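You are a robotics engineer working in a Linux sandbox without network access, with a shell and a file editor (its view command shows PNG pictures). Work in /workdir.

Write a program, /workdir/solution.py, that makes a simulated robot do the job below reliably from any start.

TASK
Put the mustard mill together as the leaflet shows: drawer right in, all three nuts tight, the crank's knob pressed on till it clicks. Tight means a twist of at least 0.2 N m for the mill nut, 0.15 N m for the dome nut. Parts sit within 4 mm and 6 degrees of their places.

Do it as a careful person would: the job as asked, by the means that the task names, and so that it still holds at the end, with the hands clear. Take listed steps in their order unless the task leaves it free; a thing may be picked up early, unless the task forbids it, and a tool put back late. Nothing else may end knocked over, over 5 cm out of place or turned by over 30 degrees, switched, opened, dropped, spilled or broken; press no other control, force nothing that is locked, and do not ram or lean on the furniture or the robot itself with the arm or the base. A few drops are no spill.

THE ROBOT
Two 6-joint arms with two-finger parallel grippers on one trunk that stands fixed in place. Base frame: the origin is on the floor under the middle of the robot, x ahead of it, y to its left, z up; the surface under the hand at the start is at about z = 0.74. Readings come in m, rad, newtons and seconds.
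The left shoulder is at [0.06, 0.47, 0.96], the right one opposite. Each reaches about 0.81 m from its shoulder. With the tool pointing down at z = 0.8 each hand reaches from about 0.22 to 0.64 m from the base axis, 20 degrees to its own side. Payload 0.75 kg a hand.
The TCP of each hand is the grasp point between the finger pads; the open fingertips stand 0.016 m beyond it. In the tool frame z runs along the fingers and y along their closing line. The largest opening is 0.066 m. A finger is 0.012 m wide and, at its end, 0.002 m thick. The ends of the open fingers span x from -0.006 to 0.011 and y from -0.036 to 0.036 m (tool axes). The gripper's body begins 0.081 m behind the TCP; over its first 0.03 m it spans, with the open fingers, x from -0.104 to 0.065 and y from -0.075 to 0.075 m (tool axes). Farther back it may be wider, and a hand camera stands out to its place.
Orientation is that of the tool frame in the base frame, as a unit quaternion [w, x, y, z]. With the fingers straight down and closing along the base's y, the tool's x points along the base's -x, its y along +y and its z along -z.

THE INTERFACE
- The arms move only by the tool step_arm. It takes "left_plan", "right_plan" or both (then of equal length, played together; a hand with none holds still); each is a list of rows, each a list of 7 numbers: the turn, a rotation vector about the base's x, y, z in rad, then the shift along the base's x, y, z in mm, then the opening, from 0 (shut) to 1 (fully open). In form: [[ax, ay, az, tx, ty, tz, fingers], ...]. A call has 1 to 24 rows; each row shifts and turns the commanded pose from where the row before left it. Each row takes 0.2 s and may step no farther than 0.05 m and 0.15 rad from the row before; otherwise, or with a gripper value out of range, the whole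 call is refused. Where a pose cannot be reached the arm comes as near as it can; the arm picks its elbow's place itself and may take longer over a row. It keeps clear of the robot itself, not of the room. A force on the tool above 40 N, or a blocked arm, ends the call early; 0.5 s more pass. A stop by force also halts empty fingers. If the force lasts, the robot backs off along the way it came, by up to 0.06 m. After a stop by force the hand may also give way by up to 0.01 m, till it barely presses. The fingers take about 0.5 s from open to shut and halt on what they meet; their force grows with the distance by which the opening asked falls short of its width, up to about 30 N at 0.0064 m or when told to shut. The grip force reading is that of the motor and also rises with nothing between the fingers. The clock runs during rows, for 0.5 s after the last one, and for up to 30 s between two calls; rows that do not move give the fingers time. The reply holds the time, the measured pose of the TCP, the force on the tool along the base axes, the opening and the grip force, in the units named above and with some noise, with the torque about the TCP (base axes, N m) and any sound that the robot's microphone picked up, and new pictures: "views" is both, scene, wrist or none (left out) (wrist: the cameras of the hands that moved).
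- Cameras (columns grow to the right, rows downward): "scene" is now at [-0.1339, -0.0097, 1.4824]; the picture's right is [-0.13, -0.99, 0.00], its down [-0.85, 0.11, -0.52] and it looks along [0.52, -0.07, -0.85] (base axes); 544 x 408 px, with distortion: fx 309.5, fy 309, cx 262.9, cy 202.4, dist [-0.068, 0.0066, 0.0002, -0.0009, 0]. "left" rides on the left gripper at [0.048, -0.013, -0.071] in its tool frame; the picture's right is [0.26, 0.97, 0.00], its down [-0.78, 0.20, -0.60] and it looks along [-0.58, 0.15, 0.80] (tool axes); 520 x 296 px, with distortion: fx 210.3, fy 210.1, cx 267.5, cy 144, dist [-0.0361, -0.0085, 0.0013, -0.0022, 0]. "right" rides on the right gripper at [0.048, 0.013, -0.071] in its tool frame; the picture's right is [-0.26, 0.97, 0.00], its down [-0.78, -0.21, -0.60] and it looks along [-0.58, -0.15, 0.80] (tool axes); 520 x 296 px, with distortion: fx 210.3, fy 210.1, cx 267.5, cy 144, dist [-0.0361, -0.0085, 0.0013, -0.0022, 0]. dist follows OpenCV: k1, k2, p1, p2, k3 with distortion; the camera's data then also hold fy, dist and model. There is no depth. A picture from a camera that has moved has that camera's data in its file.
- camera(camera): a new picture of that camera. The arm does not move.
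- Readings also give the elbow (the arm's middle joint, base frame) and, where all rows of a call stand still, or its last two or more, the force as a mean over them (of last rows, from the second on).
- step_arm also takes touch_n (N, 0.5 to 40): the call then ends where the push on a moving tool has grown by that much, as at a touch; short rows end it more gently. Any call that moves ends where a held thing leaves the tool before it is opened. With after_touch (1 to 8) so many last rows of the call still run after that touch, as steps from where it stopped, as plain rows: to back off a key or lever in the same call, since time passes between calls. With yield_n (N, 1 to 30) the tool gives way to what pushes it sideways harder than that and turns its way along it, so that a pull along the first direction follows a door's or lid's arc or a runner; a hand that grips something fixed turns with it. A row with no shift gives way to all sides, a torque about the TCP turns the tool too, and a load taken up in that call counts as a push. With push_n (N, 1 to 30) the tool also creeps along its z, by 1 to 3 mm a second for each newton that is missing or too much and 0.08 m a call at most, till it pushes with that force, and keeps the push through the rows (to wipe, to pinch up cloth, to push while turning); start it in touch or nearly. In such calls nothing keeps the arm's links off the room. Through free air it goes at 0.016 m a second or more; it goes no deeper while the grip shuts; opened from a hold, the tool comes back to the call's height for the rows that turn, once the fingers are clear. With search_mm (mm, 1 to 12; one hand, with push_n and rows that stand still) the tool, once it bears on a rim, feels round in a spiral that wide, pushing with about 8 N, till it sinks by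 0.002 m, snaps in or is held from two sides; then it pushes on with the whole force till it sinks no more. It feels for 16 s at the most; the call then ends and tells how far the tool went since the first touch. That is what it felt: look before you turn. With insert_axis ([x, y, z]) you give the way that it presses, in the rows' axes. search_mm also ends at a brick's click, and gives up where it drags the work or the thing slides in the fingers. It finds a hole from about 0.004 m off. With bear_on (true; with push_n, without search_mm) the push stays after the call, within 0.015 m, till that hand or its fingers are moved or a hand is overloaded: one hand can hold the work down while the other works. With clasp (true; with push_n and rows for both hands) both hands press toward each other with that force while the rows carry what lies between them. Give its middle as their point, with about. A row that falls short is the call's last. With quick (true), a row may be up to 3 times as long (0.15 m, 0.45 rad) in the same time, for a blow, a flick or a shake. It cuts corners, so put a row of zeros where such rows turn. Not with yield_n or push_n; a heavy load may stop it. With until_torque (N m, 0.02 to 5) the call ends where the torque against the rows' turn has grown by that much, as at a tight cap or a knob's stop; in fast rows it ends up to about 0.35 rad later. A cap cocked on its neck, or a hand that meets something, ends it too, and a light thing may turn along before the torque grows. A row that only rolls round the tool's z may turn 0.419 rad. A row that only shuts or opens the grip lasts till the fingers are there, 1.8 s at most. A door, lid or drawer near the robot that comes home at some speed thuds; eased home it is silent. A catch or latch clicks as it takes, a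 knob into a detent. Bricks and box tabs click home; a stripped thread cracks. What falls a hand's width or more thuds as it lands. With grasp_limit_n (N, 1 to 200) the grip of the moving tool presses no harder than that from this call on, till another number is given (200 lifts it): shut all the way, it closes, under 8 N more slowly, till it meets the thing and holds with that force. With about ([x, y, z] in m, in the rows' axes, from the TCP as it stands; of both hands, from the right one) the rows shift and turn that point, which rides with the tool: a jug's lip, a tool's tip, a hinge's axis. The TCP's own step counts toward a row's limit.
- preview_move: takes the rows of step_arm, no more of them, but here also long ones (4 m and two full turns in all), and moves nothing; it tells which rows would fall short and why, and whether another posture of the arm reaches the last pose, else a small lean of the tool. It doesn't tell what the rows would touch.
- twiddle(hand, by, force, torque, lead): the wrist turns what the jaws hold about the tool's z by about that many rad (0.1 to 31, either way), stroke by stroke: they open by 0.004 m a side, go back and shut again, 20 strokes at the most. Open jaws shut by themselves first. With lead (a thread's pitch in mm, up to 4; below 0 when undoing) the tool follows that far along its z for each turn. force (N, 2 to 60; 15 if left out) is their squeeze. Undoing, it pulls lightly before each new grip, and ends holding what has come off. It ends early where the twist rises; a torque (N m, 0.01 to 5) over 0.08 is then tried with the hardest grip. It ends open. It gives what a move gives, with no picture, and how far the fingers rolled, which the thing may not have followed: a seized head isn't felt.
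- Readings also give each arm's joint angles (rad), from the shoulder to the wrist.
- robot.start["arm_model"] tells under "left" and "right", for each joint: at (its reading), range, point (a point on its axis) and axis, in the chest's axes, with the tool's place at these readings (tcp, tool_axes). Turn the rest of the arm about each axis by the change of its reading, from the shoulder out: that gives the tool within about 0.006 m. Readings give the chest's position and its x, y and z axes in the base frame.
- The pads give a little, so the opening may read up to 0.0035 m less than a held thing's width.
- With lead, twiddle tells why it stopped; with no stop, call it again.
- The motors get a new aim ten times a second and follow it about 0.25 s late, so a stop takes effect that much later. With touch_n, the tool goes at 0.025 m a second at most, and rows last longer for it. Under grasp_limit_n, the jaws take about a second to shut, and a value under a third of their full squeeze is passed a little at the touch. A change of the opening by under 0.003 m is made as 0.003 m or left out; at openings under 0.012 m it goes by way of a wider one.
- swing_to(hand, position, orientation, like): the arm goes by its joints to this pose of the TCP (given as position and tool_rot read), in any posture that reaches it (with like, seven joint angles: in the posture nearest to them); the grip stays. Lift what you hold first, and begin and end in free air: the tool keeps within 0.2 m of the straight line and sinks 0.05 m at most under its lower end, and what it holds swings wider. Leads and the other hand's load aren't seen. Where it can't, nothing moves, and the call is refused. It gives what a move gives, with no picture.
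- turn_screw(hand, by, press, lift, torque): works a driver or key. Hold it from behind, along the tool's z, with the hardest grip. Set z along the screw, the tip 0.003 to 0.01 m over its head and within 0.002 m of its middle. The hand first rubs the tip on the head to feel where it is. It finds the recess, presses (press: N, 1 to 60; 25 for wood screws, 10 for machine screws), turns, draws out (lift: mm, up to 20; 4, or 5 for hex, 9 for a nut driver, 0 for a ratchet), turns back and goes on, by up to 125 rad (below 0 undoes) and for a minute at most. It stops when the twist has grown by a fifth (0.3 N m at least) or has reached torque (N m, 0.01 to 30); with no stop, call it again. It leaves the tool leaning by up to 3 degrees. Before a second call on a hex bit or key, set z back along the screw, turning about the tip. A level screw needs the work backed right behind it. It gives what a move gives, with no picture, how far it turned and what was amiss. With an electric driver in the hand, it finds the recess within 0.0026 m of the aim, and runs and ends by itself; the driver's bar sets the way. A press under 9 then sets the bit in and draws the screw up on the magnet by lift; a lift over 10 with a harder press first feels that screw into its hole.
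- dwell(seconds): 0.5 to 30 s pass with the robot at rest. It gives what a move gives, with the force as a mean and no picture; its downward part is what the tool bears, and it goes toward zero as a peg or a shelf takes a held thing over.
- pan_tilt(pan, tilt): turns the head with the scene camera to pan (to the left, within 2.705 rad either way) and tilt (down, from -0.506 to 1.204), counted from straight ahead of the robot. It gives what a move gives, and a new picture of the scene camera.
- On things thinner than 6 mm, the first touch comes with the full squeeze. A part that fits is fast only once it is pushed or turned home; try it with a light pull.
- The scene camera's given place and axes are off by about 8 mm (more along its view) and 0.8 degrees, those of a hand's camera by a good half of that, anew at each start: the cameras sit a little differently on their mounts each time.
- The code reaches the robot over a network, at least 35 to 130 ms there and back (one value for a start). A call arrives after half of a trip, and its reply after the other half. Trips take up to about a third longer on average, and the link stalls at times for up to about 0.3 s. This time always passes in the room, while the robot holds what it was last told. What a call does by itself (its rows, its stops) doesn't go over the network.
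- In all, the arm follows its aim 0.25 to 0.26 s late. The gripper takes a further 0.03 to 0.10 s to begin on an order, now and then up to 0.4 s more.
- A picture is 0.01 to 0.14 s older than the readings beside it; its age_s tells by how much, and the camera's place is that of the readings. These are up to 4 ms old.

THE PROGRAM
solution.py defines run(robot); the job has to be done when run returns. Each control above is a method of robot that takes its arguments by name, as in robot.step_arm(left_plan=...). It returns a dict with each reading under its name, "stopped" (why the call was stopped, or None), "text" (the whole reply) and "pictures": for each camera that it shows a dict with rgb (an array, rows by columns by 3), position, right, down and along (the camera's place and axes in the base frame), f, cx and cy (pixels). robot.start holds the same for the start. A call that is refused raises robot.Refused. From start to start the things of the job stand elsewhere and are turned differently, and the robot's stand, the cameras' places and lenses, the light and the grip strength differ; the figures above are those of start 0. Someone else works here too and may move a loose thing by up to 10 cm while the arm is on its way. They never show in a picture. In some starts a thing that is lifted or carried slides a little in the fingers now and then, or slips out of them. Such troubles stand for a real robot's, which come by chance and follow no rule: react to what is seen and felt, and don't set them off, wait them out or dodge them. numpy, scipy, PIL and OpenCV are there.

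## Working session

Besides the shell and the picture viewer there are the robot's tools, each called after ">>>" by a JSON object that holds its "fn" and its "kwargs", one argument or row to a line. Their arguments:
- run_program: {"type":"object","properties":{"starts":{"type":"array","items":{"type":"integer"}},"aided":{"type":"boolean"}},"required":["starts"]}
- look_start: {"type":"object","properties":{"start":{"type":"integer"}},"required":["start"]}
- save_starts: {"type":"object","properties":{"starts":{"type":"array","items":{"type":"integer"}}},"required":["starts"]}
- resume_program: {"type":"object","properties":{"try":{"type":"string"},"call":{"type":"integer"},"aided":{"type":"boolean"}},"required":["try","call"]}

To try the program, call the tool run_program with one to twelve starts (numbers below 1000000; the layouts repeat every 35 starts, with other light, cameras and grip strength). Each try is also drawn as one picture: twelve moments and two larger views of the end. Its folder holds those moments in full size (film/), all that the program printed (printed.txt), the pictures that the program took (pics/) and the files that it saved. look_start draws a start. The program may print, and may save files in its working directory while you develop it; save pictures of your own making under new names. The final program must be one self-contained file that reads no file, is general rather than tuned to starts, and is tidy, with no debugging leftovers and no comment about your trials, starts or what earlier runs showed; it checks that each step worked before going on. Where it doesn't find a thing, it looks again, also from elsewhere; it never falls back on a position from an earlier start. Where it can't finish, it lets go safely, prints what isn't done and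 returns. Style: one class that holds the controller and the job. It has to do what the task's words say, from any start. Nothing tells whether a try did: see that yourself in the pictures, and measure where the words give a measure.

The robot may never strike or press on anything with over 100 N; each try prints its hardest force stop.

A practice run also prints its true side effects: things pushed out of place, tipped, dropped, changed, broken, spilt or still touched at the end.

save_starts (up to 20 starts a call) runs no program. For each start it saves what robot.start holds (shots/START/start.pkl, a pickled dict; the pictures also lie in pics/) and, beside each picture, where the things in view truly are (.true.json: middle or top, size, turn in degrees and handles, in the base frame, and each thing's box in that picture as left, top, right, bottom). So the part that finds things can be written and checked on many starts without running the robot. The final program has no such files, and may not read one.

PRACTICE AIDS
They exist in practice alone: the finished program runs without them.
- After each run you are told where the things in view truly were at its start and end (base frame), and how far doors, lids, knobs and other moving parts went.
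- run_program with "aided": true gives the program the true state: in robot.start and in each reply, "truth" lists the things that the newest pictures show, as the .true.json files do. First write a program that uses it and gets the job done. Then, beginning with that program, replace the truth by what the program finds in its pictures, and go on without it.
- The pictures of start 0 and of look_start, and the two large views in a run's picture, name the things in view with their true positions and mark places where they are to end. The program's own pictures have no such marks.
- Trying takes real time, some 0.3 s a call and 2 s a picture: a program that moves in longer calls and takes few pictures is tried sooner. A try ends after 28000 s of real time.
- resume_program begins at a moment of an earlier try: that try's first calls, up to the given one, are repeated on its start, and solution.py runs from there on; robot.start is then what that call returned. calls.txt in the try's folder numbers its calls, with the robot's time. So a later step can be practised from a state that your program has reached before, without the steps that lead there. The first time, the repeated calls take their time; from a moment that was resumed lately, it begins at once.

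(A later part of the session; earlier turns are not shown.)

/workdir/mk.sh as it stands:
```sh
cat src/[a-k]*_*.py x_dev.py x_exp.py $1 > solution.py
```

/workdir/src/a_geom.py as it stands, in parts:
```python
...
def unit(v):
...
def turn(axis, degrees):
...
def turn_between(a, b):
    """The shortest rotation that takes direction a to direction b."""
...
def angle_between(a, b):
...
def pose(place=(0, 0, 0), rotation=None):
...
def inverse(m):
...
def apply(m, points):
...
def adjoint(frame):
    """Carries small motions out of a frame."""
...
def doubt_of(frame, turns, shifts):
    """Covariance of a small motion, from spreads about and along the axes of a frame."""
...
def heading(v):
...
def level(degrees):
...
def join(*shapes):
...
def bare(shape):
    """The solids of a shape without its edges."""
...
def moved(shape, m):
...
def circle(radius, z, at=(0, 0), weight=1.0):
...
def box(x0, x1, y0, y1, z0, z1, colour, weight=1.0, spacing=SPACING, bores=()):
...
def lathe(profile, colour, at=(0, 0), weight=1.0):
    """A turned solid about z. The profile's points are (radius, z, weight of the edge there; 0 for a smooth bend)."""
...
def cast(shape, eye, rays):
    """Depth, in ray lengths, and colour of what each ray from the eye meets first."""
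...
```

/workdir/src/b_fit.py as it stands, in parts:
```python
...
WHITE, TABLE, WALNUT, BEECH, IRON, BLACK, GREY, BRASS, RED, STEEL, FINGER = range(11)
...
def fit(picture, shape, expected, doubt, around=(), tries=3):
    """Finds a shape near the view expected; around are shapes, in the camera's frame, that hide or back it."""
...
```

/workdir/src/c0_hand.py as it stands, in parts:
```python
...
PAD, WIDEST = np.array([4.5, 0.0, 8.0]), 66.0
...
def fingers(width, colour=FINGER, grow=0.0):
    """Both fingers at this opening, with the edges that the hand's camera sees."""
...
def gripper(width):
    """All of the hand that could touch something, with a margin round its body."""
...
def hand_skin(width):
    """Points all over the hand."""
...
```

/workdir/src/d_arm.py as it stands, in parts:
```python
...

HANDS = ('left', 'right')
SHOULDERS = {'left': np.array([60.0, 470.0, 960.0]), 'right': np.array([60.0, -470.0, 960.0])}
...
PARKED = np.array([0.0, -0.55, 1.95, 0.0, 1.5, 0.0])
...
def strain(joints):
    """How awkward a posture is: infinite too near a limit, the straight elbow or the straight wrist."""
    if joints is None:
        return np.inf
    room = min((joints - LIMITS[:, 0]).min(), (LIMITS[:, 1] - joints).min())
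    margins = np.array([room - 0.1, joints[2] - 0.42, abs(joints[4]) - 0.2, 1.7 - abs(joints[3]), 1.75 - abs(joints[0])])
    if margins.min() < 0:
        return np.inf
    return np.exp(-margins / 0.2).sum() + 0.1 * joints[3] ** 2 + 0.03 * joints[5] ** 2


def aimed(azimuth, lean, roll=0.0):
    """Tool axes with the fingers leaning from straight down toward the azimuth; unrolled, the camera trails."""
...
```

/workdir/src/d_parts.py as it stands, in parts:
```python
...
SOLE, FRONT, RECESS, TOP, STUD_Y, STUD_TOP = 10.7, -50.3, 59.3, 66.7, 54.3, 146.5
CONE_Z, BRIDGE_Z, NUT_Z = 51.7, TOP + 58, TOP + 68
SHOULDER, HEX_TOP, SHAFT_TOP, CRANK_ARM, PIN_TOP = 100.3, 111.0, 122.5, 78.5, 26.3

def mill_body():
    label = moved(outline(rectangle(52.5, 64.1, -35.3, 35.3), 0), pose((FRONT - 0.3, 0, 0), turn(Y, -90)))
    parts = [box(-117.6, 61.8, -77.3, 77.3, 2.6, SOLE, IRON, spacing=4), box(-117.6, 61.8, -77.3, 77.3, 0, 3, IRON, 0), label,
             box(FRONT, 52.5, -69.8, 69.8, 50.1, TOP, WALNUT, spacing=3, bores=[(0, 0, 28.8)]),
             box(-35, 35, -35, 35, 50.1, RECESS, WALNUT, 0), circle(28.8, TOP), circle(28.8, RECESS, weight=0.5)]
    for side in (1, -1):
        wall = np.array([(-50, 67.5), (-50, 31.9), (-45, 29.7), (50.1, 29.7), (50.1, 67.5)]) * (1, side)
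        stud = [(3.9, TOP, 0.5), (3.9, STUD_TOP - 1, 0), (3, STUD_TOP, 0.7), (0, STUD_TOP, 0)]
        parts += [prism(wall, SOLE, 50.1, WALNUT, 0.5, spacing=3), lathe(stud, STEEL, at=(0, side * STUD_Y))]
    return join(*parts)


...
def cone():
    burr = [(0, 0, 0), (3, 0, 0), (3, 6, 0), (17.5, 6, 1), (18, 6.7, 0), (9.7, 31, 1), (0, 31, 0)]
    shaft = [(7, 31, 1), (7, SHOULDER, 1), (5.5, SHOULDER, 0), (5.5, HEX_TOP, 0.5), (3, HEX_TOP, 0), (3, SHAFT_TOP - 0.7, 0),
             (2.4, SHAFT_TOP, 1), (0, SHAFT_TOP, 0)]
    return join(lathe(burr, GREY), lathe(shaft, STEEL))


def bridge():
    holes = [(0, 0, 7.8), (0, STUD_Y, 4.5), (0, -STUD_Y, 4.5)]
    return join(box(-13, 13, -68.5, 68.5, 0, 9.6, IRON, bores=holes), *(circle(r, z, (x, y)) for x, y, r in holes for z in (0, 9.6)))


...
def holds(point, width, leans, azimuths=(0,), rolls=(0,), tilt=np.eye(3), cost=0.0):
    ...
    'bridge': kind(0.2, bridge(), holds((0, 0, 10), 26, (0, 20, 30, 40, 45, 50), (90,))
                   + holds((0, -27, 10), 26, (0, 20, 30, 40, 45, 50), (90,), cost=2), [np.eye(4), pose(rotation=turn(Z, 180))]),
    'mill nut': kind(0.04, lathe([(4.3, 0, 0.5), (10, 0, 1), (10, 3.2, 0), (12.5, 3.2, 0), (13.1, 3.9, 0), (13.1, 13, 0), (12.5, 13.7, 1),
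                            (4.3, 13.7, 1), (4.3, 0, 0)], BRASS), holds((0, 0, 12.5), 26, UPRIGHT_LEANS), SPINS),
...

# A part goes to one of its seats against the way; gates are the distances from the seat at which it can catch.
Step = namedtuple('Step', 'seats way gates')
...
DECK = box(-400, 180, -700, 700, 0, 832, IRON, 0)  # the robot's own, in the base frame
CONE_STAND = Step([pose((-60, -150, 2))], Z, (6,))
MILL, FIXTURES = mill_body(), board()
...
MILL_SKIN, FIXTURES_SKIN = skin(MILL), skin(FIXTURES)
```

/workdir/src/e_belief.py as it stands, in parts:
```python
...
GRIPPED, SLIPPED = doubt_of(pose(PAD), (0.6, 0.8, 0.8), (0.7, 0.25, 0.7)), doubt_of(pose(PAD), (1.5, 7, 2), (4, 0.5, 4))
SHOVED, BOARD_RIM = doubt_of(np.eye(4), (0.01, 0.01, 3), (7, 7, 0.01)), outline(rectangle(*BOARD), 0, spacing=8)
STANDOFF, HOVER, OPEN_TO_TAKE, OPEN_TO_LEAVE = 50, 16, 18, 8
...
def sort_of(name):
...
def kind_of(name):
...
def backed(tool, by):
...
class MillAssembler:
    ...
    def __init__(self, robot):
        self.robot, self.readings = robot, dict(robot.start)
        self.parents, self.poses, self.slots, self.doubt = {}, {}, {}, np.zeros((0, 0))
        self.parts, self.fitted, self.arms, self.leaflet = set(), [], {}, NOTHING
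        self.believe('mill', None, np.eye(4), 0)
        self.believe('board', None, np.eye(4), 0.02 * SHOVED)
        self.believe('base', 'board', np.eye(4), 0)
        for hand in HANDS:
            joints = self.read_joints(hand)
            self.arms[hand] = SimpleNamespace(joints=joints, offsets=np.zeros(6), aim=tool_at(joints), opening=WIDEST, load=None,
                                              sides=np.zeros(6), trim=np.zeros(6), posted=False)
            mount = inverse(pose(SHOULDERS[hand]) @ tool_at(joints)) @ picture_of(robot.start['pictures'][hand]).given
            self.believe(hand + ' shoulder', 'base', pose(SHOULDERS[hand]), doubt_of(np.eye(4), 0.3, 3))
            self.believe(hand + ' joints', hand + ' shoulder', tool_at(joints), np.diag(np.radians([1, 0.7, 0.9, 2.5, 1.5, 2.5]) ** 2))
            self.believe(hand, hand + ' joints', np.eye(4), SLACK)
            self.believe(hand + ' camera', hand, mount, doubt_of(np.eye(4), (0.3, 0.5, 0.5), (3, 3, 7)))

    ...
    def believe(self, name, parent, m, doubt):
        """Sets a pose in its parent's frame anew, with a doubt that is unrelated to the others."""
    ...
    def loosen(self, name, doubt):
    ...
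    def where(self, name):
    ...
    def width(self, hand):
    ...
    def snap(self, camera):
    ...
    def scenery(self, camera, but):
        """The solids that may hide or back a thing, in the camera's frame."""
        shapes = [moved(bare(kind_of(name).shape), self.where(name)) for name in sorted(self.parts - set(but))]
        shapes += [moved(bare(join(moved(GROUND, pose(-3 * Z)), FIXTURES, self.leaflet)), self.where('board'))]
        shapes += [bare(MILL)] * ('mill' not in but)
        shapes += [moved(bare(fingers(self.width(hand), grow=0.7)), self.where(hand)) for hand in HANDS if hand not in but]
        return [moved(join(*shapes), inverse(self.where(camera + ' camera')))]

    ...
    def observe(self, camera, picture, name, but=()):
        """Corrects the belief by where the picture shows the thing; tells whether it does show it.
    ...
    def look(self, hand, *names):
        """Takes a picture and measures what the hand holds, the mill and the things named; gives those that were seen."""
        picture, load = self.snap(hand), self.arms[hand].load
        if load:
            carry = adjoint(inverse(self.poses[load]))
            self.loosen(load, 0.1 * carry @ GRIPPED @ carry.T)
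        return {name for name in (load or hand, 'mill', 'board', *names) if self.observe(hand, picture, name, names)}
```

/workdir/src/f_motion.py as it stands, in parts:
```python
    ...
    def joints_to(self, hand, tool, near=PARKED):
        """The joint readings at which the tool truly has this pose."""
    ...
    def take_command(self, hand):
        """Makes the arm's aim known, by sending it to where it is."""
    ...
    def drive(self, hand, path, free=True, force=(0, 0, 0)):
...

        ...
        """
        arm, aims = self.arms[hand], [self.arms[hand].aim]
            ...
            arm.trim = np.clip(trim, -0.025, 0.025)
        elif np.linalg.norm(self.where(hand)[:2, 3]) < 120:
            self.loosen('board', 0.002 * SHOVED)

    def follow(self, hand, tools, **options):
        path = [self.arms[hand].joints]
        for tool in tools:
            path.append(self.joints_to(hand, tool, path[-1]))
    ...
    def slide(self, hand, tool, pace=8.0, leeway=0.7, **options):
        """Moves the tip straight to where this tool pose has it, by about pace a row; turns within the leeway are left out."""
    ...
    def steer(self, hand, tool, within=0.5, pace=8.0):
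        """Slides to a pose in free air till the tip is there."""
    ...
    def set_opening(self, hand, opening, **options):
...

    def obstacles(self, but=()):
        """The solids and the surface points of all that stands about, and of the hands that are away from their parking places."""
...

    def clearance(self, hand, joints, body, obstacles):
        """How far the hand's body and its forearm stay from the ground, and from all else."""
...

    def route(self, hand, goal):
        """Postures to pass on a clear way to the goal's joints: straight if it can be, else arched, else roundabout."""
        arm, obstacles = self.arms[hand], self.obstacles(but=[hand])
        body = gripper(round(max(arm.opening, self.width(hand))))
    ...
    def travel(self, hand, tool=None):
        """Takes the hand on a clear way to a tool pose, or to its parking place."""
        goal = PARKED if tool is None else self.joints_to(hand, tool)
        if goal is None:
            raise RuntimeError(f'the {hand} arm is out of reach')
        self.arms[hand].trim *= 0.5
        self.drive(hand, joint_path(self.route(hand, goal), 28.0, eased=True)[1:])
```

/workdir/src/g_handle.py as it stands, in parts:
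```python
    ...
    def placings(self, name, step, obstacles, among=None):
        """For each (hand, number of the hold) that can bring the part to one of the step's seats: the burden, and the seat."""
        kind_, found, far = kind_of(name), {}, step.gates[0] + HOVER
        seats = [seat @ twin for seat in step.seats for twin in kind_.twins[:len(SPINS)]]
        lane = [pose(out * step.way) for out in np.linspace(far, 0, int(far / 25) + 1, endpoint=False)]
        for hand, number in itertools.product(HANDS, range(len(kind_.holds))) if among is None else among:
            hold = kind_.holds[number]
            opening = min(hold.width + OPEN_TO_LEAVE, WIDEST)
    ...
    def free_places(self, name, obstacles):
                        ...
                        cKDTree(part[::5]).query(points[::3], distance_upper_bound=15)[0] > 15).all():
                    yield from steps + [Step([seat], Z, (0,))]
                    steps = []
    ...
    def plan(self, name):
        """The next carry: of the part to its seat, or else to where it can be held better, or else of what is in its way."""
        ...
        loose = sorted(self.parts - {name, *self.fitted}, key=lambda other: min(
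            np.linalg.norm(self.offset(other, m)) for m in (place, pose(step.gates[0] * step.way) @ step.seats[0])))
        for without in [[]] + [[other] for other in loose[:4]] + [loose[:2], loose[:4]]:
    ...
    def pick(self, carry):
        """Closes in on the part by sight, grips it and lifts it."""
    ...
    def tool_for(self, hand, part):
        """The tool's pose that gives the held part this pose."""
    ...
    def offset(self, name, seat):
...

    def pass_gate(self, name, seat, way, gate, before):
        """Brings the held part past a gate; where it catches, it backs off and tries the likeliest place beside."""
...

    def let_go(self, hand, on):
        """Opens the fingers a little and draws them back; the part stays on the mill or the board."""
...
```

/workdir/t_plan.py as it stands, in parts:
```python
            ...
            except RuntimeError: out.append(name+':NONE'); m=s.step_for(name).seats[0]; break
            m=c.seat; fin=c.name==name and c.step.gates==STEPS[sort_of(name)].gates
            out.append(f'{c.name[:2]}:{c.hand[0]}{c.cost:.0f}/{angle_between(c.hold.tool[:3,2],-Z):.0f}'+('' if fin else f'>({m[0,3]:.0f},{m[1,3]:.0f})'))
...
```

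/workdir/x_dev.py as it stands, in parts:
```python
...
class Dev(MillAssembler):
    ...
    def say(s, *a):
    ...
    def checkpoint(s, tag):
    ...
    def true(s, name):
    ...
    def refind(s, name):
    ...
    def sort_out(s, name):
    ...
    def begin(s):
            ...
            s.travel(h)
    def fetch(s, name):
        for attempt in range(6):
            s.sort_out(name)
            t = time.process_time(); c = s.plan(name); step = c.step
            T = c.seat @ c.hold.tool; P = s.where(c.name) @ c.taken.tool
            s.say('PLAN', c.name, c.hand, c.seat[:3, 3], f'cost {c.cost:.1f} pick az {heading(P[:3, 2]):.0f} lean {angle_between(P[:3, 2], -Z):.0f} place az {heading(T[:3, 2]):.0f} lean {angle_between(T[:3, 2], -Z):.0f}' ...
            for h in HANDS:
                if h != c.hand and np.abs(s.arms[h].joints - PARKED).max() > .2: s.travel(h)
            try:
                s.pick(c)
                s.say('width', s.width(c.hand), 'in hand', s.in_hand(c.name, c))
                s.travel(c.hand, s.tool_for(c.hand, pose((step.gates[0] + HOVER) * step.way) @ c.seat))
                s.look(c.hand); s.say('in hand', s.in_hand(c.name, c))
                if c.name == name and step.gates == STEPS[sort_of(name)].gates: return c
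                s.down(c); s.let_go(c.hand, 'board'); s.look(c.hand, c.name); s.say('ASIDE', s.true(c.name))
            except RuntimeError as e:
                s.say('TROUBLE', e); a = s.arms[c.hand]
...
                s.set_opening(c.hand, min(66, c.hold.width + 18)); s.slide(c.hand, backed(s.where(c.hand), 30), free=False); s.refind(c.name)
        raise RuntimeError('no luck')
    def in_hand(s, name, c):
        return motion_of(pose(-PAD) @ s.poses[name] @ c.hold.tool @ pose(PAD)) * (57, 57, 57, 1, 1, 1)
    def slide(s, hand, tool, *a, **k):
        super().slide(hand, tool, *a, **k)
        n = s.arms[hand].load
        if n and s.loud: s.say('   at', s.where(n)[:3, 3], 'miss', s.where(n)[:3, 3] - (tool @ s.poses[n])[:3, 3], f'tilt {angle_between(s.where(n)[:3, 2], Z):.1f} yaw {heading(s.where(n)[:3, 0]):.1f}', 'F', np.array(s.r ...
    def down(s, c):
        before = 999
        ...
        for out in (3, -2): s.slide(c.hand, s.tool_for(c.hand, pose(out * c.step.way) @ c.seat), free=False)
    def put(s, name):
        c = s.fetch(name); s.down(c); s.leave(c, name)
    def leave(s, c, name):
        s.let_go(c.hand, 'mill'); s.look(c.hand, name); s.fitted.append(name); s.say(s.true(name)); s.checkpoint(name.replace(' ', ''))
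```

View /workdir/pics/m.png

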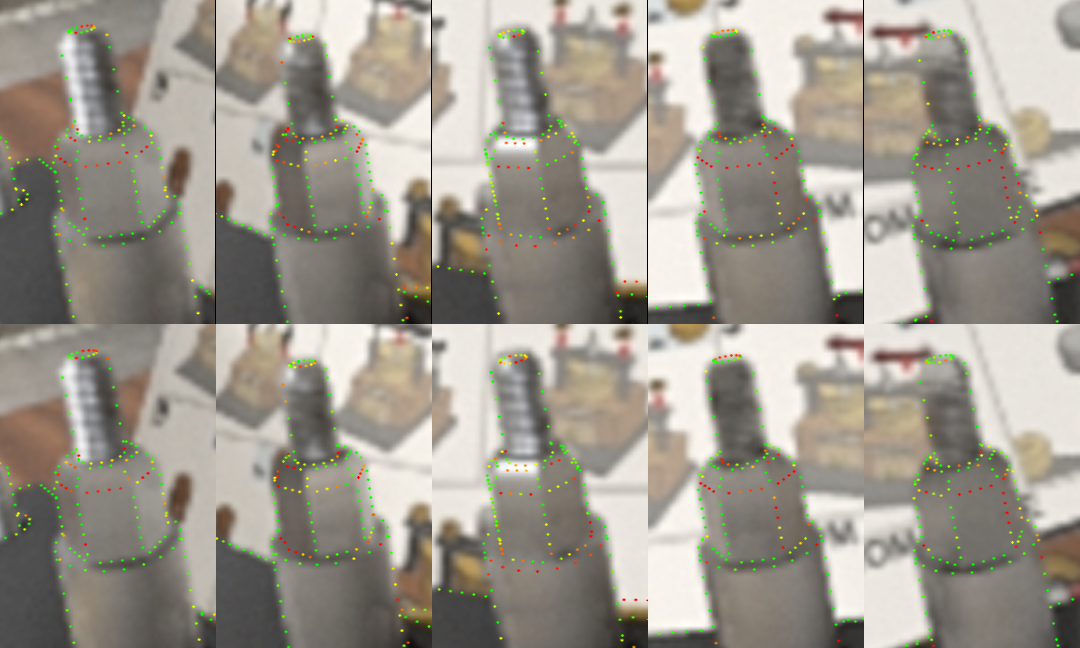

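```bash
cd /workdir && python - <<'E'
p='src/d_parts.py'; s=open(p).read()
def rep(a,b):
    global s
    assert a in s, a
    s=s.replace(a,b)
rep("CONE_Z, BRIDGE_Z, NUT_Z = 51.7, TOP + 58, TOP + 68","CONE_Z, BRIDGE_Z, NUT_Z, CRANK_Z, DOME_Z = 51.2, 125.1, 135.0, 153.2, 163.2")
rep("SHOULDER, HEX_TOP, SHAFT_TOP, CRANK_ARM, PIN_TOP = 100.3, 111.0, 122.5, 78.5, 26.3","SHAFT_TOP, CRANK_ARM, PIN_TOP, LEAD_IN, PITCH = 174.2, 78.5, 26.3, 4.0, 1.25")
rep("stud = [(3.9, TOP, 0.5), (3.9, STUD_TOP - 1, 0), (3, STUD_TOP, 0.7), (0, STUD_TOP, 0)]","stud = [(4, TOP, 0.5), (4, STUD_TOP - 1.1, 0), (2.9, STUD_TOP, 0.7), (0, STUD_TOP, 0)]")
a=s.index("    shaft = [(7, 31, 1)"); b=s.index("    return join(lathe(burr")
s=s[:a]+"""    shaft = [(7, 31, 1), (7, 102, 1), (5.5, 102, 0), (5.5, 110, 0), (4.1, 112, 0.5), (2.6, 112, 0), (2.6, 122, 0), (1.6, 123, 1), (0, 123, 0)]
"""+s[b:]
rep("holes = [(0, 0, 7.8), (0, STUD_Y, 4.5), (0, -STUD_Y, 4.5)]","holes = [(0, 0, 8.4), (0, STUD_Y, 5), (0, -STUD_Y, 5)]")
rep("box(-13, 13, -68.5, 68.5, 0, 9.6, IRON, bores=holes), *(circle(r, z, (x, y)) for x, y, r in holes for z in (0, 9.6))","box(-12.8, 12.8, -68.2, 68.2, 0, 9.9, IRON, bores=holes), *(circle(r, z, (x, y)) for x, y, r in holes for z in (0, 9.9))")
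rep("""lathe([(4.3, 0, 0.5), (10, 0, 1), (10, 3.2, 0), (12.5, 3.2, 0), (13.1, 3.9, 0), (13.1, 13, 0), (12.5, 13.7, 1),
                            (4.3, 13.7, 1), (4.3, 0, 0)], BRASS)""","""lathe([(4, 0, 0.5), (9, 0, 0.5), (9, 3.8, 0), (12.6, 3.8, 0), (13.2, 4.5, 0), (13.2, 13.3, 0), (12.6, 14, 1),
                            (4, 14, 1), (4, 0, 0)], BRASS)""")
rep("holds((0, -27, 10), 26, (0, 20, 30, 40, 45, 50), (90,), cost=2)","holds((0, -14, 10), 26, (0, 20, 30, 40, 45, 50), (90,), cost=1)")
a=s.index("# A part goes to one of its seats"); b=s.index("DECK = ")
s=s[:a]+'''# A part goes to one of its seats against the way. From the distance clear on it is free of the mill; at the gates it can catch,
# and is then turned by up to the twist either way.
Step = namedtuple('Step', 'seats way clear gates twist', defaults=(Z, 0, (), 0))


def over_studs(z):
    return [pose((0, side * STUD_Y, z)) for side in (1, -1)]


STEPS = {
    'drawer': Step([pose((FRONT, 0, SOLE + 1.5))], -X, 85, (85,)),
    'ring': Step([pose(RECESS * Z)], Z, TOP - RECESS, (TOP - RECESS,)),
    'cone': Step([pose(CONE_Z * Z)], Z, 34, (6,)),
    'hopper': Step([pose(TOP * Z)], Z, SHAFT_TOP - TOP, (17.5,)),
    'pillar': Step(over_studs(TOP + 0.4), Z, STUD_TOP - TOP, (STUD_TOP - TOP,)),
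    'bridge': Step([pose(BRIDGE_Z * Z)], Z, SHAFT_TOP - BRIDGE_Z, (CRANK_Z - BRIDGE_Z, STUD_TOP - BRIDGE_Z), 1),
    'mill nut': Step(over_studs(STUD_TOP - LEAD_IN), Z, LEAD_IN, (LEAD_IN,)),
    'crank': Step([pose(CRANK_Z * Z, turn(Z, a)) for a in range(90, 151, 10)], Z, SHAFT_TOP - CRANK_Z, (9,), 32),
    'dome nut': Step([pose((SHAFT_TOP - LEAD_IN) * Z)], Z, LEAD_IN, (LEAD_IN,)),
    'knob': Step([pose((0, -CRANK_ARM, DOME_Z))], Z, PIN_TOP - 10, (PIN_TOP - 10,)),
}
'''+s[b:]
rep("Step([pose((-60, -150, 2))], Z, (6,))","Step([pose((-60, -150, 2))], Z, 6, (6,))")
open(p,'w').write(s)

p='src/d_arm.py'; s=open(p).read()
rep("return np.exp(-margins / 0.2).sum() +","return np.exp(-margins / 0.2) @ (1, 5, 1, 1, 1) +")
rep("HANDS = ('left', 'right')","HANDS, OTHER = ('left', 'right'), {'left': 'right', 'right': 'left'}")
open(p,'w').write(s)

p='src/e_belief.py'; s=open(p).read()
rep(", posted=False)",")")
rep("""        shapes += [moved(bare(fingers(self.width(hand), grow=0.7)), self.where(hand)) for hand in HANDS if hand not in but]
""","""        for hand in set(HANDS) - set(but):
            shape = fingers(self.width(hand), grow=0.7) if hand == camera else gripper(round(self.width(hand)))
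            shapes.append(moved(bare(shape), self.where(hand)))
""")
rep("""        picture, load = self.snap(hand), self.arms[hand].load
        if load:
            carry = adjoint(inverse(self.poses[load]))
            self.loosen(load, 0.1 * carry @ GRIPPED @ carry.T)
        return {name for name in (load or hand, 'mill', 'board', *names) if self.observe(hand, picture, name, names)}
""","""        picture = self.snap(hand)
        return {name for name in (self.arms[hand].load or hand, 'mill', 'board', *names) if self.observe(hand, picture, name, names)}
""")
open(p,'w').write(s)

p='src/f_motion.py'; s=open(p).read()
a=s.index("    def obstacles(self"); b=s.index("    def clearance(self")
s=s[:a]+'''    def obstacles(self, but=(), hand=None, tools=()):
        """The solids and the surface points of all that stands about, and of a hand where it is and at further tool poses."""
        names = [name for name in sorted(self.parts) if name not in but and self.parents[name] != OTHER.get(hand, '')]
        board = self.where('board')
        solids = [bare(MILL), moved(bare(join(FIXTURES, self.leaflet)), board), moved(DECK, self.where('base'))]
        solids += [moved(bare(kind_of(name).shape), self.where(name)) for name in names]
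        points = [MILL_SKIN, apply(board, FIXTURES_SKIN), apply(board, self.leaflet.points)]
        points += [apply(self.where(name), kind_of(name).skin) for name in names]
        for tool in [self.where(hand), *tools] if hand else []:
            solids.append(moved(bare(gripper(round(self.width(hand)))), tool))
            points.append(apply(tool, hand_skin(round(self.width(hand)))))
        return join(*solids), np.concatenate(points)

'''+s[b:]
rep("self.obstacles(but=[hand])","self.obstacles(hand=OTHER[hand])")
rep("""        elif np.linalg.norm(self.where(hand)[:2, 3]) < 120:
            self.loosen('board', 0.002 * SHOVED)
""","""        elif np.linalg.norm(self.where(hand)[:2, 3]) < 120:
            self.loosen('board', 0.001 * SHOVED)
        if arm.load:
            carry = adjoint(inverse(self.poses[arm.load]))
            self.loosen(arm.load, 0.05 * carry @ GRIPPED @ carry.T)
""")
rep("""        goal = PARKED if tool is None else self.joints_to(hand, tool)
""","""        goal = PARKED if tool is None else self.joints_to(hand, tool)
        if tool is None and np.abs(self.arms[hand].joints - PARKED).max() < 0.1:
            return
""")
open(p,'w').write(s)

p='src/g_handle.py'; s=open(p).read()
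rep("step.gates[0] + HOVER","step.clear + HOVER")
rep("""        lane = [pose(out * step.way) for out in np.linspace(far, 0, int(far / 25) + 1, endpoint=False)]
""","""        lane = [pose(out * step.way) for out in np.linspace(far, 0, int(far / 25) + 1, endpoint=False)]
        lane += [pose(rotation=turn(Z, side * step.twist)) for side in (1, -1) if step.twist > 5]
""")
rep("yield from steps + [Step([seat], Z, (0,))]","yield from steps + [Step([seat])]")
rep("pose(step.gates[0] * step.way)","pose(step.clear * step.way)")
a=s.index("    def pass_gate(self"); b=s.index("    def let_go(self")
s=s[:a]+'''    def post(self, hand, target, tools):
        """Posts a free hand where its camera sees the target from another side than the other hand's, clear of its tool poses."""
        obstacles = self.obstacles(hand=OTHER[hand], tools=tools)
        sight, best, least = target - self.where(OTHER[hand] + ' camera')[:3, 3], None, np.inf
        for azimuth, lean, back in itertools.product(range(-180, 180, 15), (30, 45, 60, 75), (90, 130, 170)):
            tool = backed(pose(target, aimed(azimuth, lean)), back)
            joints, eye = self.joints_to(hand, tool), (tool @ self.poses[hand + ' camera'])[:3, 3]
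            cost = strain(joints) + back / 40 + 5 * (unit(sight) @ unit(target - eye)) ** 2 + abs(lean - 55) / 40
            if cost < least and min(self.clearance(hand, joints, gripper(WIDEST), obstacles)) > 30 and (
                    (1 - cast(obstacles[0], eye, (target - eye)[None])[0][0]) * np.linalg.norm(target - eye) < 60):
                best, least = tool, cost
        if best is not None:
            self.arms[hand].opening = WIDEST
            self.travel(hand, best)
        return best is not None

    def pass_gate(self, name, seat, step, gate, before, watcher):
        """Brings the held part past a gate; where it catches, it feels round for the way in, backs off and tries again."""
        hand, way, across = self.parents[name], step.way, np.cross(Y, step.way)
        depth = max(gate - 6, -2)

        def tool(out, aside, twist=0):
            return self.tool_for(hand, pose(out * way + aside[0] * Y + aside[1] * across) @ seat @ pose(rotation=turn(Z, twist)))

        for attempt in range(8):
            aside = level(137.5 * attempt) * np.sqrt(max(attempt - 1, 0))
            for out, camera in ((8, hand), (5, watcher), (2.5, None)):
                if camera:
                    self.look(camera, *[name] * (camera != hand))
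                self.slide(hand, tool(min(gate + out, before), aside), 5, free=before > gate + 20)
            self.slide(hand, tool(depth, aside), 3, free=False)
            if self.offset(name, seat) @ way > (gate + max(depth, 0)) / 2:
                shares = np.linspace(0, 1, 18 + step.twist)[1:]
                self.follow(hand, [tool(depth, aside + 1.6 * np.sin(np.pi * s) * level(40 * i), step.twist * np.sin(2 * np.pi * s))
                                   for i, s in enumerate(shares)], free=False)
            if self.offset(name, seat) @ way < (gate + max(depth, 0)) / 2:
                return
            self.slide(hand, tool(min(gate + 13, before), aside), 5, free=False)
        raise RuntimeError(f'the {name} does not go in')

    def place(self, carry):
        """Takes the held part to its seat, with the other hand watching where it has to fit."""
        name, hand, seat, step = carry.name, carry.hand, carry.seat, carry.step
        self.travel(hand, self.tool_for(hand, pose((step.clear + HOVER) * step.way) @ seat))
        watcher, before = hand, np.inf
        if step.gates:
            tools = [self.tool_for(hand, seat @ pose(rotation=turn(Z, side * step.twist))) for side in (1, -1)]
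            if self.post(OTHER[hand], seat[:3, 3] + (step.gates[-1] + 5) * step.way, tools + [backed(tools[0], STANDOFF)]):
                watcher = OTHER[hand]
                self.look(watcher, name)
        self.look(hand)
        if step.clear > max(step.gates, default=0) + 5:
            self.steer(hand, self.tool_for(hand, pose((step.clear + 5) * step.way) @ seat), 1.0)
        for gate in step.gates:
            self.pass_gate(name, seat, step, gate, before, watcher)
            before = gate - 1
        for out in [3] * (before > 7) + [-2]:
            self.slide(hand, self.tool_for(hand, pose(out * step.way) @ seat), free=False)
        return watcher

'''+s[b:]
open(p,'w').write(s)

p='x_dev.py'; s=open(p).read()
a=s.index("    def fetch(s, name)"); b=s.index("    def in_hand(s")
s=s[:a]+'''    def fetch(s, name):
        for attempt in range(8):
            s.sort_out(name)
            t = time.process_time(); c = s.plan(name); step = c.step
            T = c.seat @ c.hold.tool; P = s.where(c.name) @ c.taken.tool
            s.say('PLAN', c.name, c.hand, c.seat[:3, 3], f'cost {c.cost:.1f} pick az {heading(P[:3, 2]):.0f} lean {angle_between(P[:3, 2], -Z):.0f} place az {heading(T[:3, 2]):.0f} lean {angle_between(T[:3, 2], -Z):.0f}', f'{time.process_time() - t:.1f}s')
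            s.travel(OTHER[c.hand])
            try:
                s.pick(c)
                s.say('width', s.width(c.hand), 'in hand', s.in_hand(c.name, c))
                s.watcher = s.place(c); s.say('in hand', s.in_hand(c.name, c))
                if c.name == name and step.gates == STEPS[sort_of(name)].gates and step is not CONE_STAND: return c
                s.let_go(c.hand, 'board'); s.look(c.hand, c.name); s.say('ASIDE', s.true(c.name))
            except RuntimeError as e:
                s.say('TROUBLE', e); a = s.arms[c.hand]
                if 'not go in' in str(e): raise
                if a.load: s.believe(c.name, 'board', s.where(c.name), np.eye(6)); a.load = None
                s.set_opening(c.hand, min(66, c.hold.width + 18)); s.slide(c.hand, backed(s.where(c.hand), 30), free=False); s.take_command(c.hand); s.refind(c.name)
        raise RuntimeError('no luck')
    def post(s, hand, target, tools):
        ok = super().post(hand, target, tools); T = s.where(hand)
        s.say('POST', ok, hand, f'az {heading(T[:3, 2]):.0f} lean {angle_between(T[:3, 2], -Z):.0f} back {np.linalg.norm(T[:3, 3] - target):.0f}'); return ok
    def pass_gate(s, name, seat, step, gate, *a):
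        n = s.calls; super().pass_gate(name, seat, step, gate, *a); s.say('PASSED', name, round(gate), 'calls', s.calls - n); print(f'<{s.calls - n}>', end='')
'''+s[b:]
a=s.index("    def down(s, c)")
s=s[:a]+'''    def put(s, name):
        c = s.fetch(name); s.leave(c, name)
    def leave(s, c, name):
        s.let_go(c.hand, 'mill'); s.look(c.hand, name); s.look(s.watcher, name); s.say(s.true(name))
        m = s.poses[name]; s.believe(name, 'mill', pose((*m[:2, 3], c.seat[2, 3]), turn_between(m[:3, 2], Z) @ m[:3, :3]), doubt_of(np.eye(4), 0.3, (0.6, 0.6, 0.3)))
        s.fitted.append(name); s.checkpoint(name.replace(' ', ''))
'''
open(p,'w').write(s)
E
cat > e5.py <<'E'
def run(robot):
    s = Dev(robot); s.loud = 1
    try:
        s.begin(); s.checkpoint('begin')
        for name in ('drawer', 'ring', 'cone', 'hopper', 'pillar 1', 'pillar 2', 'bridge', 'crank', 'dome nut'):
            s.put(name)
    except Exception: traceback.print_exc(file=__import__('sys').stdout, limit=-2)
E
sed -i 's/c.step.gates==STEPS\[sort_of(name)\].gates/c.step.gates==STEPS[sort_of(name)].gates and c.step is not CONE_STAND/; s/m=STEPS\[.crank.\].seats\[6\]/m=pose(CRANK_Z*Z,turn(Z,120))/' t_plan.py; sh mk.sh e5.py; python t_plan.py 4 8 32
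```

```text
4 [560. -17.] co:r0/15>(-60,-150) dr:l3/40 ri:r4/50 co:r1/45 ho:l2/39 pi:r3/45 pi:r1/25>(-195,60) pi:l4/50 bridge:NONE mi:r3/35 mi:r5/45 cr:l6/45 do:r4/45 kn:r2/90 8s
8 [560. -17.] dr:l3/40 ri:r4/50 co:r1/45 ho:l1/39 pi:r3/45 pi:r1/35>(-195,60) pi:l4/50 bridge:NONE mi:r4/35 mi:r5/45 cr:l6/45 do:r4/45 kn:r2/90 7s
32 [460. -17.] dr:l5/0 ri:r4/40 co:r1/25 ho:l1/29 pi:r2/45 pi:r0/15>(-195,0) pi:l2/35 br:l2/45 mi:r3/15 mi:r3/35 cr:l6/35 do:r3/25 kn:r2/90 7s
```

```bash
cd /workdir && ls && wc -l src/* && cat mk.sh && cat src/d_parts.py
```

```text
body_items.pkl
body_items2.pkl
crop.py
dev.py
e10.py
e11.py
e12.py
e3.py
e4.py
e5.py
e6.py
e7.py
e8.py
e9.py
fits.py
lg.sh
log.txt
m_body.py
mk.sh
mont.py
old
part_items.pkl
pics
plot.py
runs
shots
solution.py
src
start0
t1.py
t_ba.py
t_ba2.py
t_c2.py
t_k.py
t_m.py
t_o.py
t_p.py
t_plan.py
t_r.py
t_range.py
tab.py
x_dev.py
x_exp.py
zoom.py
  338 src/a_geom.py
  129 src/b_fit.py
   53 src/c0_hand.py
   96 src/d_arm.py
  136 src/d_parts.py
  171 src/e_belief.py
  136 src/f_motion.py
  209 src/g_handle.py
 1268 total
cat src/[a-k]*_*.py x_dev.py x_exp.py $1 > solution.py


# ---------------------------------------------------------------- the mill and its parts

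# The mill's frame lies on the board under the mill's axis, with x away from the drawer's side and z up.
# A part's frame lies in the middle of its foot; the drawer's on its panel's back, with x into the mill.
BOARD, TABLE_TOP = (-225, 85, -380, 380), -8.0
SOLE, FRONT, RECESS, TOP, STUD_Y, STUD_TOP = 10.7, -50.3, 59.3, 66.7, 54.3, 146.5
CONE_Z, BRIDGE_Z, NUT_Z, CRANK_Z, DOME_Z = 51.2, 125.1, 135.0, 153.2, 163.2
SHAFT_TOP, CRANK_ARM, PIN_TOP, LEAD_IN, PITCH = 174.2, 78.5, 26.3, 4.0, 1.25


def mill_body():
    label = moved(outline(rectangle(52.5, 64.1, -35.3, 35.3), 0), pose((FRONT - 0.3, 0, 0), turn(Y, -90)))
    parts = [box(-117.6, 61.8, -77.3, 77.3, 2.6, SOLE, IRON, spacing=4), box(-117.6, 61.8, -77.3, 77.3, 0, 3, IRON, 0), label,
             box(FRONT, 52.5, -69.8, 69.8, 50.1, TOP, WALNUT, spacing=3, bores=[(0, 0, 28.8)]),
             box(-35, 35, -35, 35, 50.1, RECESS, WALNUT, 0), circle(28.8, TOP), circle(28.8, RECESS, weight=0.5)]
    for side in (1, -1):
        wall = np.array([(-50, 67.5), (-50, 31.9), (-45, 29.7), (50.1, 29.7), (50.1, 67.5)]) * (1, side)
        stud = [(4, TOP, 0.5), (4, STUD_TOP - 1.1, 0), (2.9, STUD_TOP, 0.7), (0, STUD_TOP, 0)]
        parts += [prism(wall, SOLE, 50.1, WALNUT, 0.5, spacing=3), lathe(stud, STEEL, at=(0, side * STUD_Y))]
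    return join(*parts)


def board():
    """The work board on the table, with the rests and pegs that the parts come on."""
    rests = [box(x0, x1, y - 4, y + 4, 0, 7, WHITE, 0.01, spacing=4)
             for x0, x1, y in ((-70, -30, 260), (-70, -30, 320), (-160, -122, 262), (-160, -122, 311))]
    pegs = [lathe([(r, 0, 0), (r, h, 0), (0, h, 0)], WHITE, at, 0.01)
            for r, h, at in ((21, 8, (-60, -150)), (4, 16, (30, -235)), (4, 16, (30, -295)))]
    return join(*rests, *pegs)


def drawer():
    w, length, h = 27.5, 85, 32
    walls = [box(*span, BEECH, 0) for span in ((0, length, -w, 3.5 - w, 0, h), (0, length, w - 3.5, w, 0, h), (0, 4.4, -w, w, 0, h),
                                               (length - 3.5, length, -w, w, 0, h), (0, length, -w, w, 0, 4))]
    rims = [outline(rectangle(0, length, -w, w), z) for z in (0, h)] + [outline(rectangle(4.4, length - 3.5, 3.5 - w, w - 3.5), h)]
    knob = lathe([(4.5, 0, 0.5), (4.5, 9, 0), (8.1, 10, 1), (8.1, 20.5, 0), (6.1, 22.5, 1), (0, 22.5, 0)], BRASS)
    return join(*walls, *rims, *(line((length, y, 0), (length, y, h)) for y in (-w, w)),
                box(-8.3, 0, -35, 35, 0, 35.6, BEECH), moved(knob, pose((-8.3, 0, 19), turn(Y, -90))))


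def cone():
    burr = [(0, 0, 0), (3, 0, 0), (3, 6, 0), (17.5, 6, 1), (18, 6.7, 0), (9.7, 31, 1), (0, 31, 0)]
    shaft = [(7, 31, 1), (7, 102, 1), (5.5, 102, 0), (5.5, 110, 0), (4.1, 112, 0.5), (2.6, 112, 0), (2.6, 122, 0), (1.6, 123, 1), (0, 123, 0)]
    return join(lathe(burr, GREY), lathe(shaft, STEEL))


def bridge():
    holes = [(0, 0, 8.4), (0, STUD_Y, 5), (0, -STUD_Y, 5)]
    return join(box(-12.8, 12.8, -68.2, 68.2, 0, 9.9, IRON, bores=holes), *(circle(r, z, (x, y)) for x, y, r in holes for z in (0, 9.9)))


def crank():
    end = (CRANK_ARM, 0)
    hole = outline([6.1 * level(a)[:2] for a in range(30, 360, 60)], 10, spacing=1.5)
    return join(lathe([(5.3, 0, 0), (13.1, 0, 1), (13.1, 10, 1), (5.3, 10, 0), (5.3, 0, 0)], RED), hole,
                lathe([(0, 0, 0), (10.8, 0, 1), (10.8, 10, 1), (0, 10, 0)], RED, end),
                lathe([(3.9, 10, 0.5), (3.9, PIN_TOP - 1, 0), (2.9, PIN_TOP, 1), (0, PIN_TOP, 0)], STEEL, end),
                box(11, CRANK_ARM - 7, -6.7, 6.7, 0, 10, RED, 0),
                *(line((13, y, z), (CRANK_ARM - 9, y, z)) for y in (-6.7, 6.7) for z in (0, 10)))


# tool: the tool's pose in the part's frame; width: the part's between the pads; cost: how poor a hold it is
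Hold = namedtuple('Hold', 'tool width cost')
# twins: the motions that take the part into itself; rests: how it may lie on a flat top, turned any way
Kind = namedtuple('Kind', 'kg shape skin middle holds twins rests')
SPINS = [pose(rotation=turn(Z, a)) for a in range(0, 360, 15)]
SAME = [np.eye(4)]


def holds(point, width, leans, azimuths=(0,), rolls=(0,), tilt=np.eye(3), cost=0.0):
    return [Hold(pose(point, tilt @ aimed(azimuth, lean, roll)) @ pose(-PAD), width, cost + roll / 600 + abs(lean - 25) / 200)
            for lean in leans for azimuth in azimuths for roll in rolls]


def kind(kg, shape, part_holds, twins, lying=False):
    points = skin(shape)
    middle = (points.min(0) + points.max(0)) / 2
    rests = [pose(-middle * (1, 1, 0))]
    if lying:
        rests.append(pose(Z * points[:, 0].max(), turn(Y, 90)) @ pose(-middle))
    return Kind(kg, shape, points, middle, part_holds, twins, rests)


UPRIGHT_LEANS, LYING_LEANS = (0, 15, 25, 35, 45), (50, 60, 70, 80, 90)
KINDS = {
    'drawer': kind(0.06, drawer(), holds((-24.5, 0, 19), 16.2, (0, 20, 30, 40)) + holds((25, 0, 24), 55, (0,), (0, 180), cost=3), SAME),
    'ring': kind(0.18, lathe([(19.5, 0, 1), (26.4, 0, 1), (27.2, 1, 0), (27.2, 23.2, 1), (25.8, 25.5, 0.5), (23, 25.5, 1), (19.5, 4, 1),
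                        (19.5, 0, 0)], GREY), holds((0, 0, 20), 54.4, (0, 25, 35, 40, 45, 50)), SPINS),
    'cone': kind(0.2, cone(), holds((0, 0, 70), 14, UPRIGHT_LEANS) + holds((0, 0, 88), 14, UPRIGHT_LEANS, cost=0.5), SPINS),
    'hopper': kind(0.12, lathe([(27.8, 0, 0), (30.5, 0, 1), (30.5, 23.5, 0), (41.5, 49, 0), (40.9, 50.3, 0), (39.3, 50.3, 0.5),
                          (23, 19, 0.3), (23, 18, 0), (27.8, 18, 0), (27.8, 0, 0)], BRASS),
                   holds((-36.4, 0, 41), 3, (0, 15, 30), (90, -90), tilt=turn(Y, -25.5)), SPINS),
    'pillar': kind(0.04, lathe([(4.4, 0, 1), (8.8, 0, 1), (8.8, 57.6, 1), (4.4, 57.6, 1), (4.4, 0, 0)], BLACK),
                   holds((0, 0, 50), 18, UPRIGHT_LEANS) + holds((-3.5, 0, 48), 18, LYING_LEANS, rolls=(0, 180), cost=1),
                   SPINS + [s @ pose(Z * 57.6, turn(X, 180)) for s in SPINS], lying=True),
    'bridge': kind(0.2, bridge(), holds((0, 0, 10), 26, (0, 20, 30, 40, 45, 50), (90,))
                   + holds((0, -14, 10), 26, (0, 20, 30, 40, 45, 50), (90,), cost=1), [np.eye(4), pose(rotation=turn(Z, 180))]),
    'mill nut': kind(0.04, lathe([(4, 0, 0.5), (9, 0, 0.5), (9, 3.8, 0), (12.6, 3.8, 0), (13.2, 4.5, 0), (13.2, 13.3, 0), (12.6, 14, 1),
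                            (4, 14, 1), (4, 0, 0)], BRASS), holds((0, 0, 12.5), 26, UPRIGHT_LEANS), SPINS),
    'crank': kind(0.1, crank(), holds((26, 0, 11.3), 13.4, UPRIGHT_LEANS, (0, 180)), SAME),
    'dome nut': kind(0.06, lathe([(4, 0, 0), (13, 0, 1), (13, 12.8, 0), (11.6, 16, 0), (9.1, 17.9, 0), (0, 19, 0)], STEEL),
                     holds((0, 0, 12.5), 26, UPRIGHT_LEANS), SPINS),
    'knob': kind(0.02, lathe([(0, 16, 0), (4, 16, 0), (5, 0, 1), (11.4, 0, 1), (12.6, 1.9, 0), (12.6, 29.3, 0), (11.4, 31.8, 0),
                        (8.5, 33.7, 0), (0, 34, 0)], WALNUT),
                 holds((0, 0, 21), 25.4, UPRIGHT_LEANS) + holds((0, 0, 19), 25.4, LYING_LEANS, rolls=(0, 180)), SPINS, lying=True),
}

# A part goes to one of its seats against the way. From the distance clear on it is free of the mill; at the gates it can catch,
# and is then turned by up to the twist either way.
Step = namedtuple('Step', 'seats way clear gates twist', defaults=(Z, 0, (), 0))


def over_studs(z):
    return [pose((0, side * STUD_Y, z)) for side in (1, -1)]


STEPS = {
    'drawer': Step([pose((FRONT, 0, SOLE + 1.5))], -X, 85, (85,)),
    'ring': Step([pose(RECESS * Z)], Z, TOP - RECESS, (TOP - RECESS,)),
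    'cone': Step([pose(CONE_Z * Z)], Z, 34, (6,)),
    'hopper': Step([pose(TOP * Z)], Z, SHAFT_TOP - TOP, (17.5,)),
    'pillar': Step(over_studs(TOP + 0.4), Z, STUD_TOP - TOP, (STUD_TOP - TOP,)),
    'bridge': Step([pose(BRIDGE_Z * Z)], Z, SHAFT_TOP - BRIDGE_Z, (CRANK_Z - BRIDGE_Z, STUD_TOP - BRIDGE_Z), 1),
    'mill nut': Step(over_studs(STUD_TOP - LEAD_IN), Z, LEAD_IN, (LEAD_IN,)),
    'crank': Step([pose(CRANK_Z * Z, turn(Z, a)) for a in range(90, 151, 10)], Z, SHAFT_TOP - CRANK_Z, (9,), 32),
    'dome nut': Step([pose((SHAFT_TOP - LEAD_IN) * Z)], Z, LEAD_IN, (LEAD_IN,)),
    'knob': Step([pose((0, -CRANK_ARM, DOME_Z))], Z, PIN_TOP - 10, (PIN_TOP - 10,)),
}
DECK = box(-400, 180, -700, 700, 0, 832, IRON, 0)  # the robot's own, in the base frame
CONE_STAND = Step([pose((-60, -150, 2))], Z, 6, (6,))
MILL, FIXTURES = mill_body(), board()
GROUND = join(box(*BOARD, -20, 0, WHITE, 0), box(-280, 400, -700, 700, -40, TABLE_TOP, TABLE, 0))
MILL_SKIN, FIXTURES_SKIN = skin(MILL), skin(FIXTURES)
```

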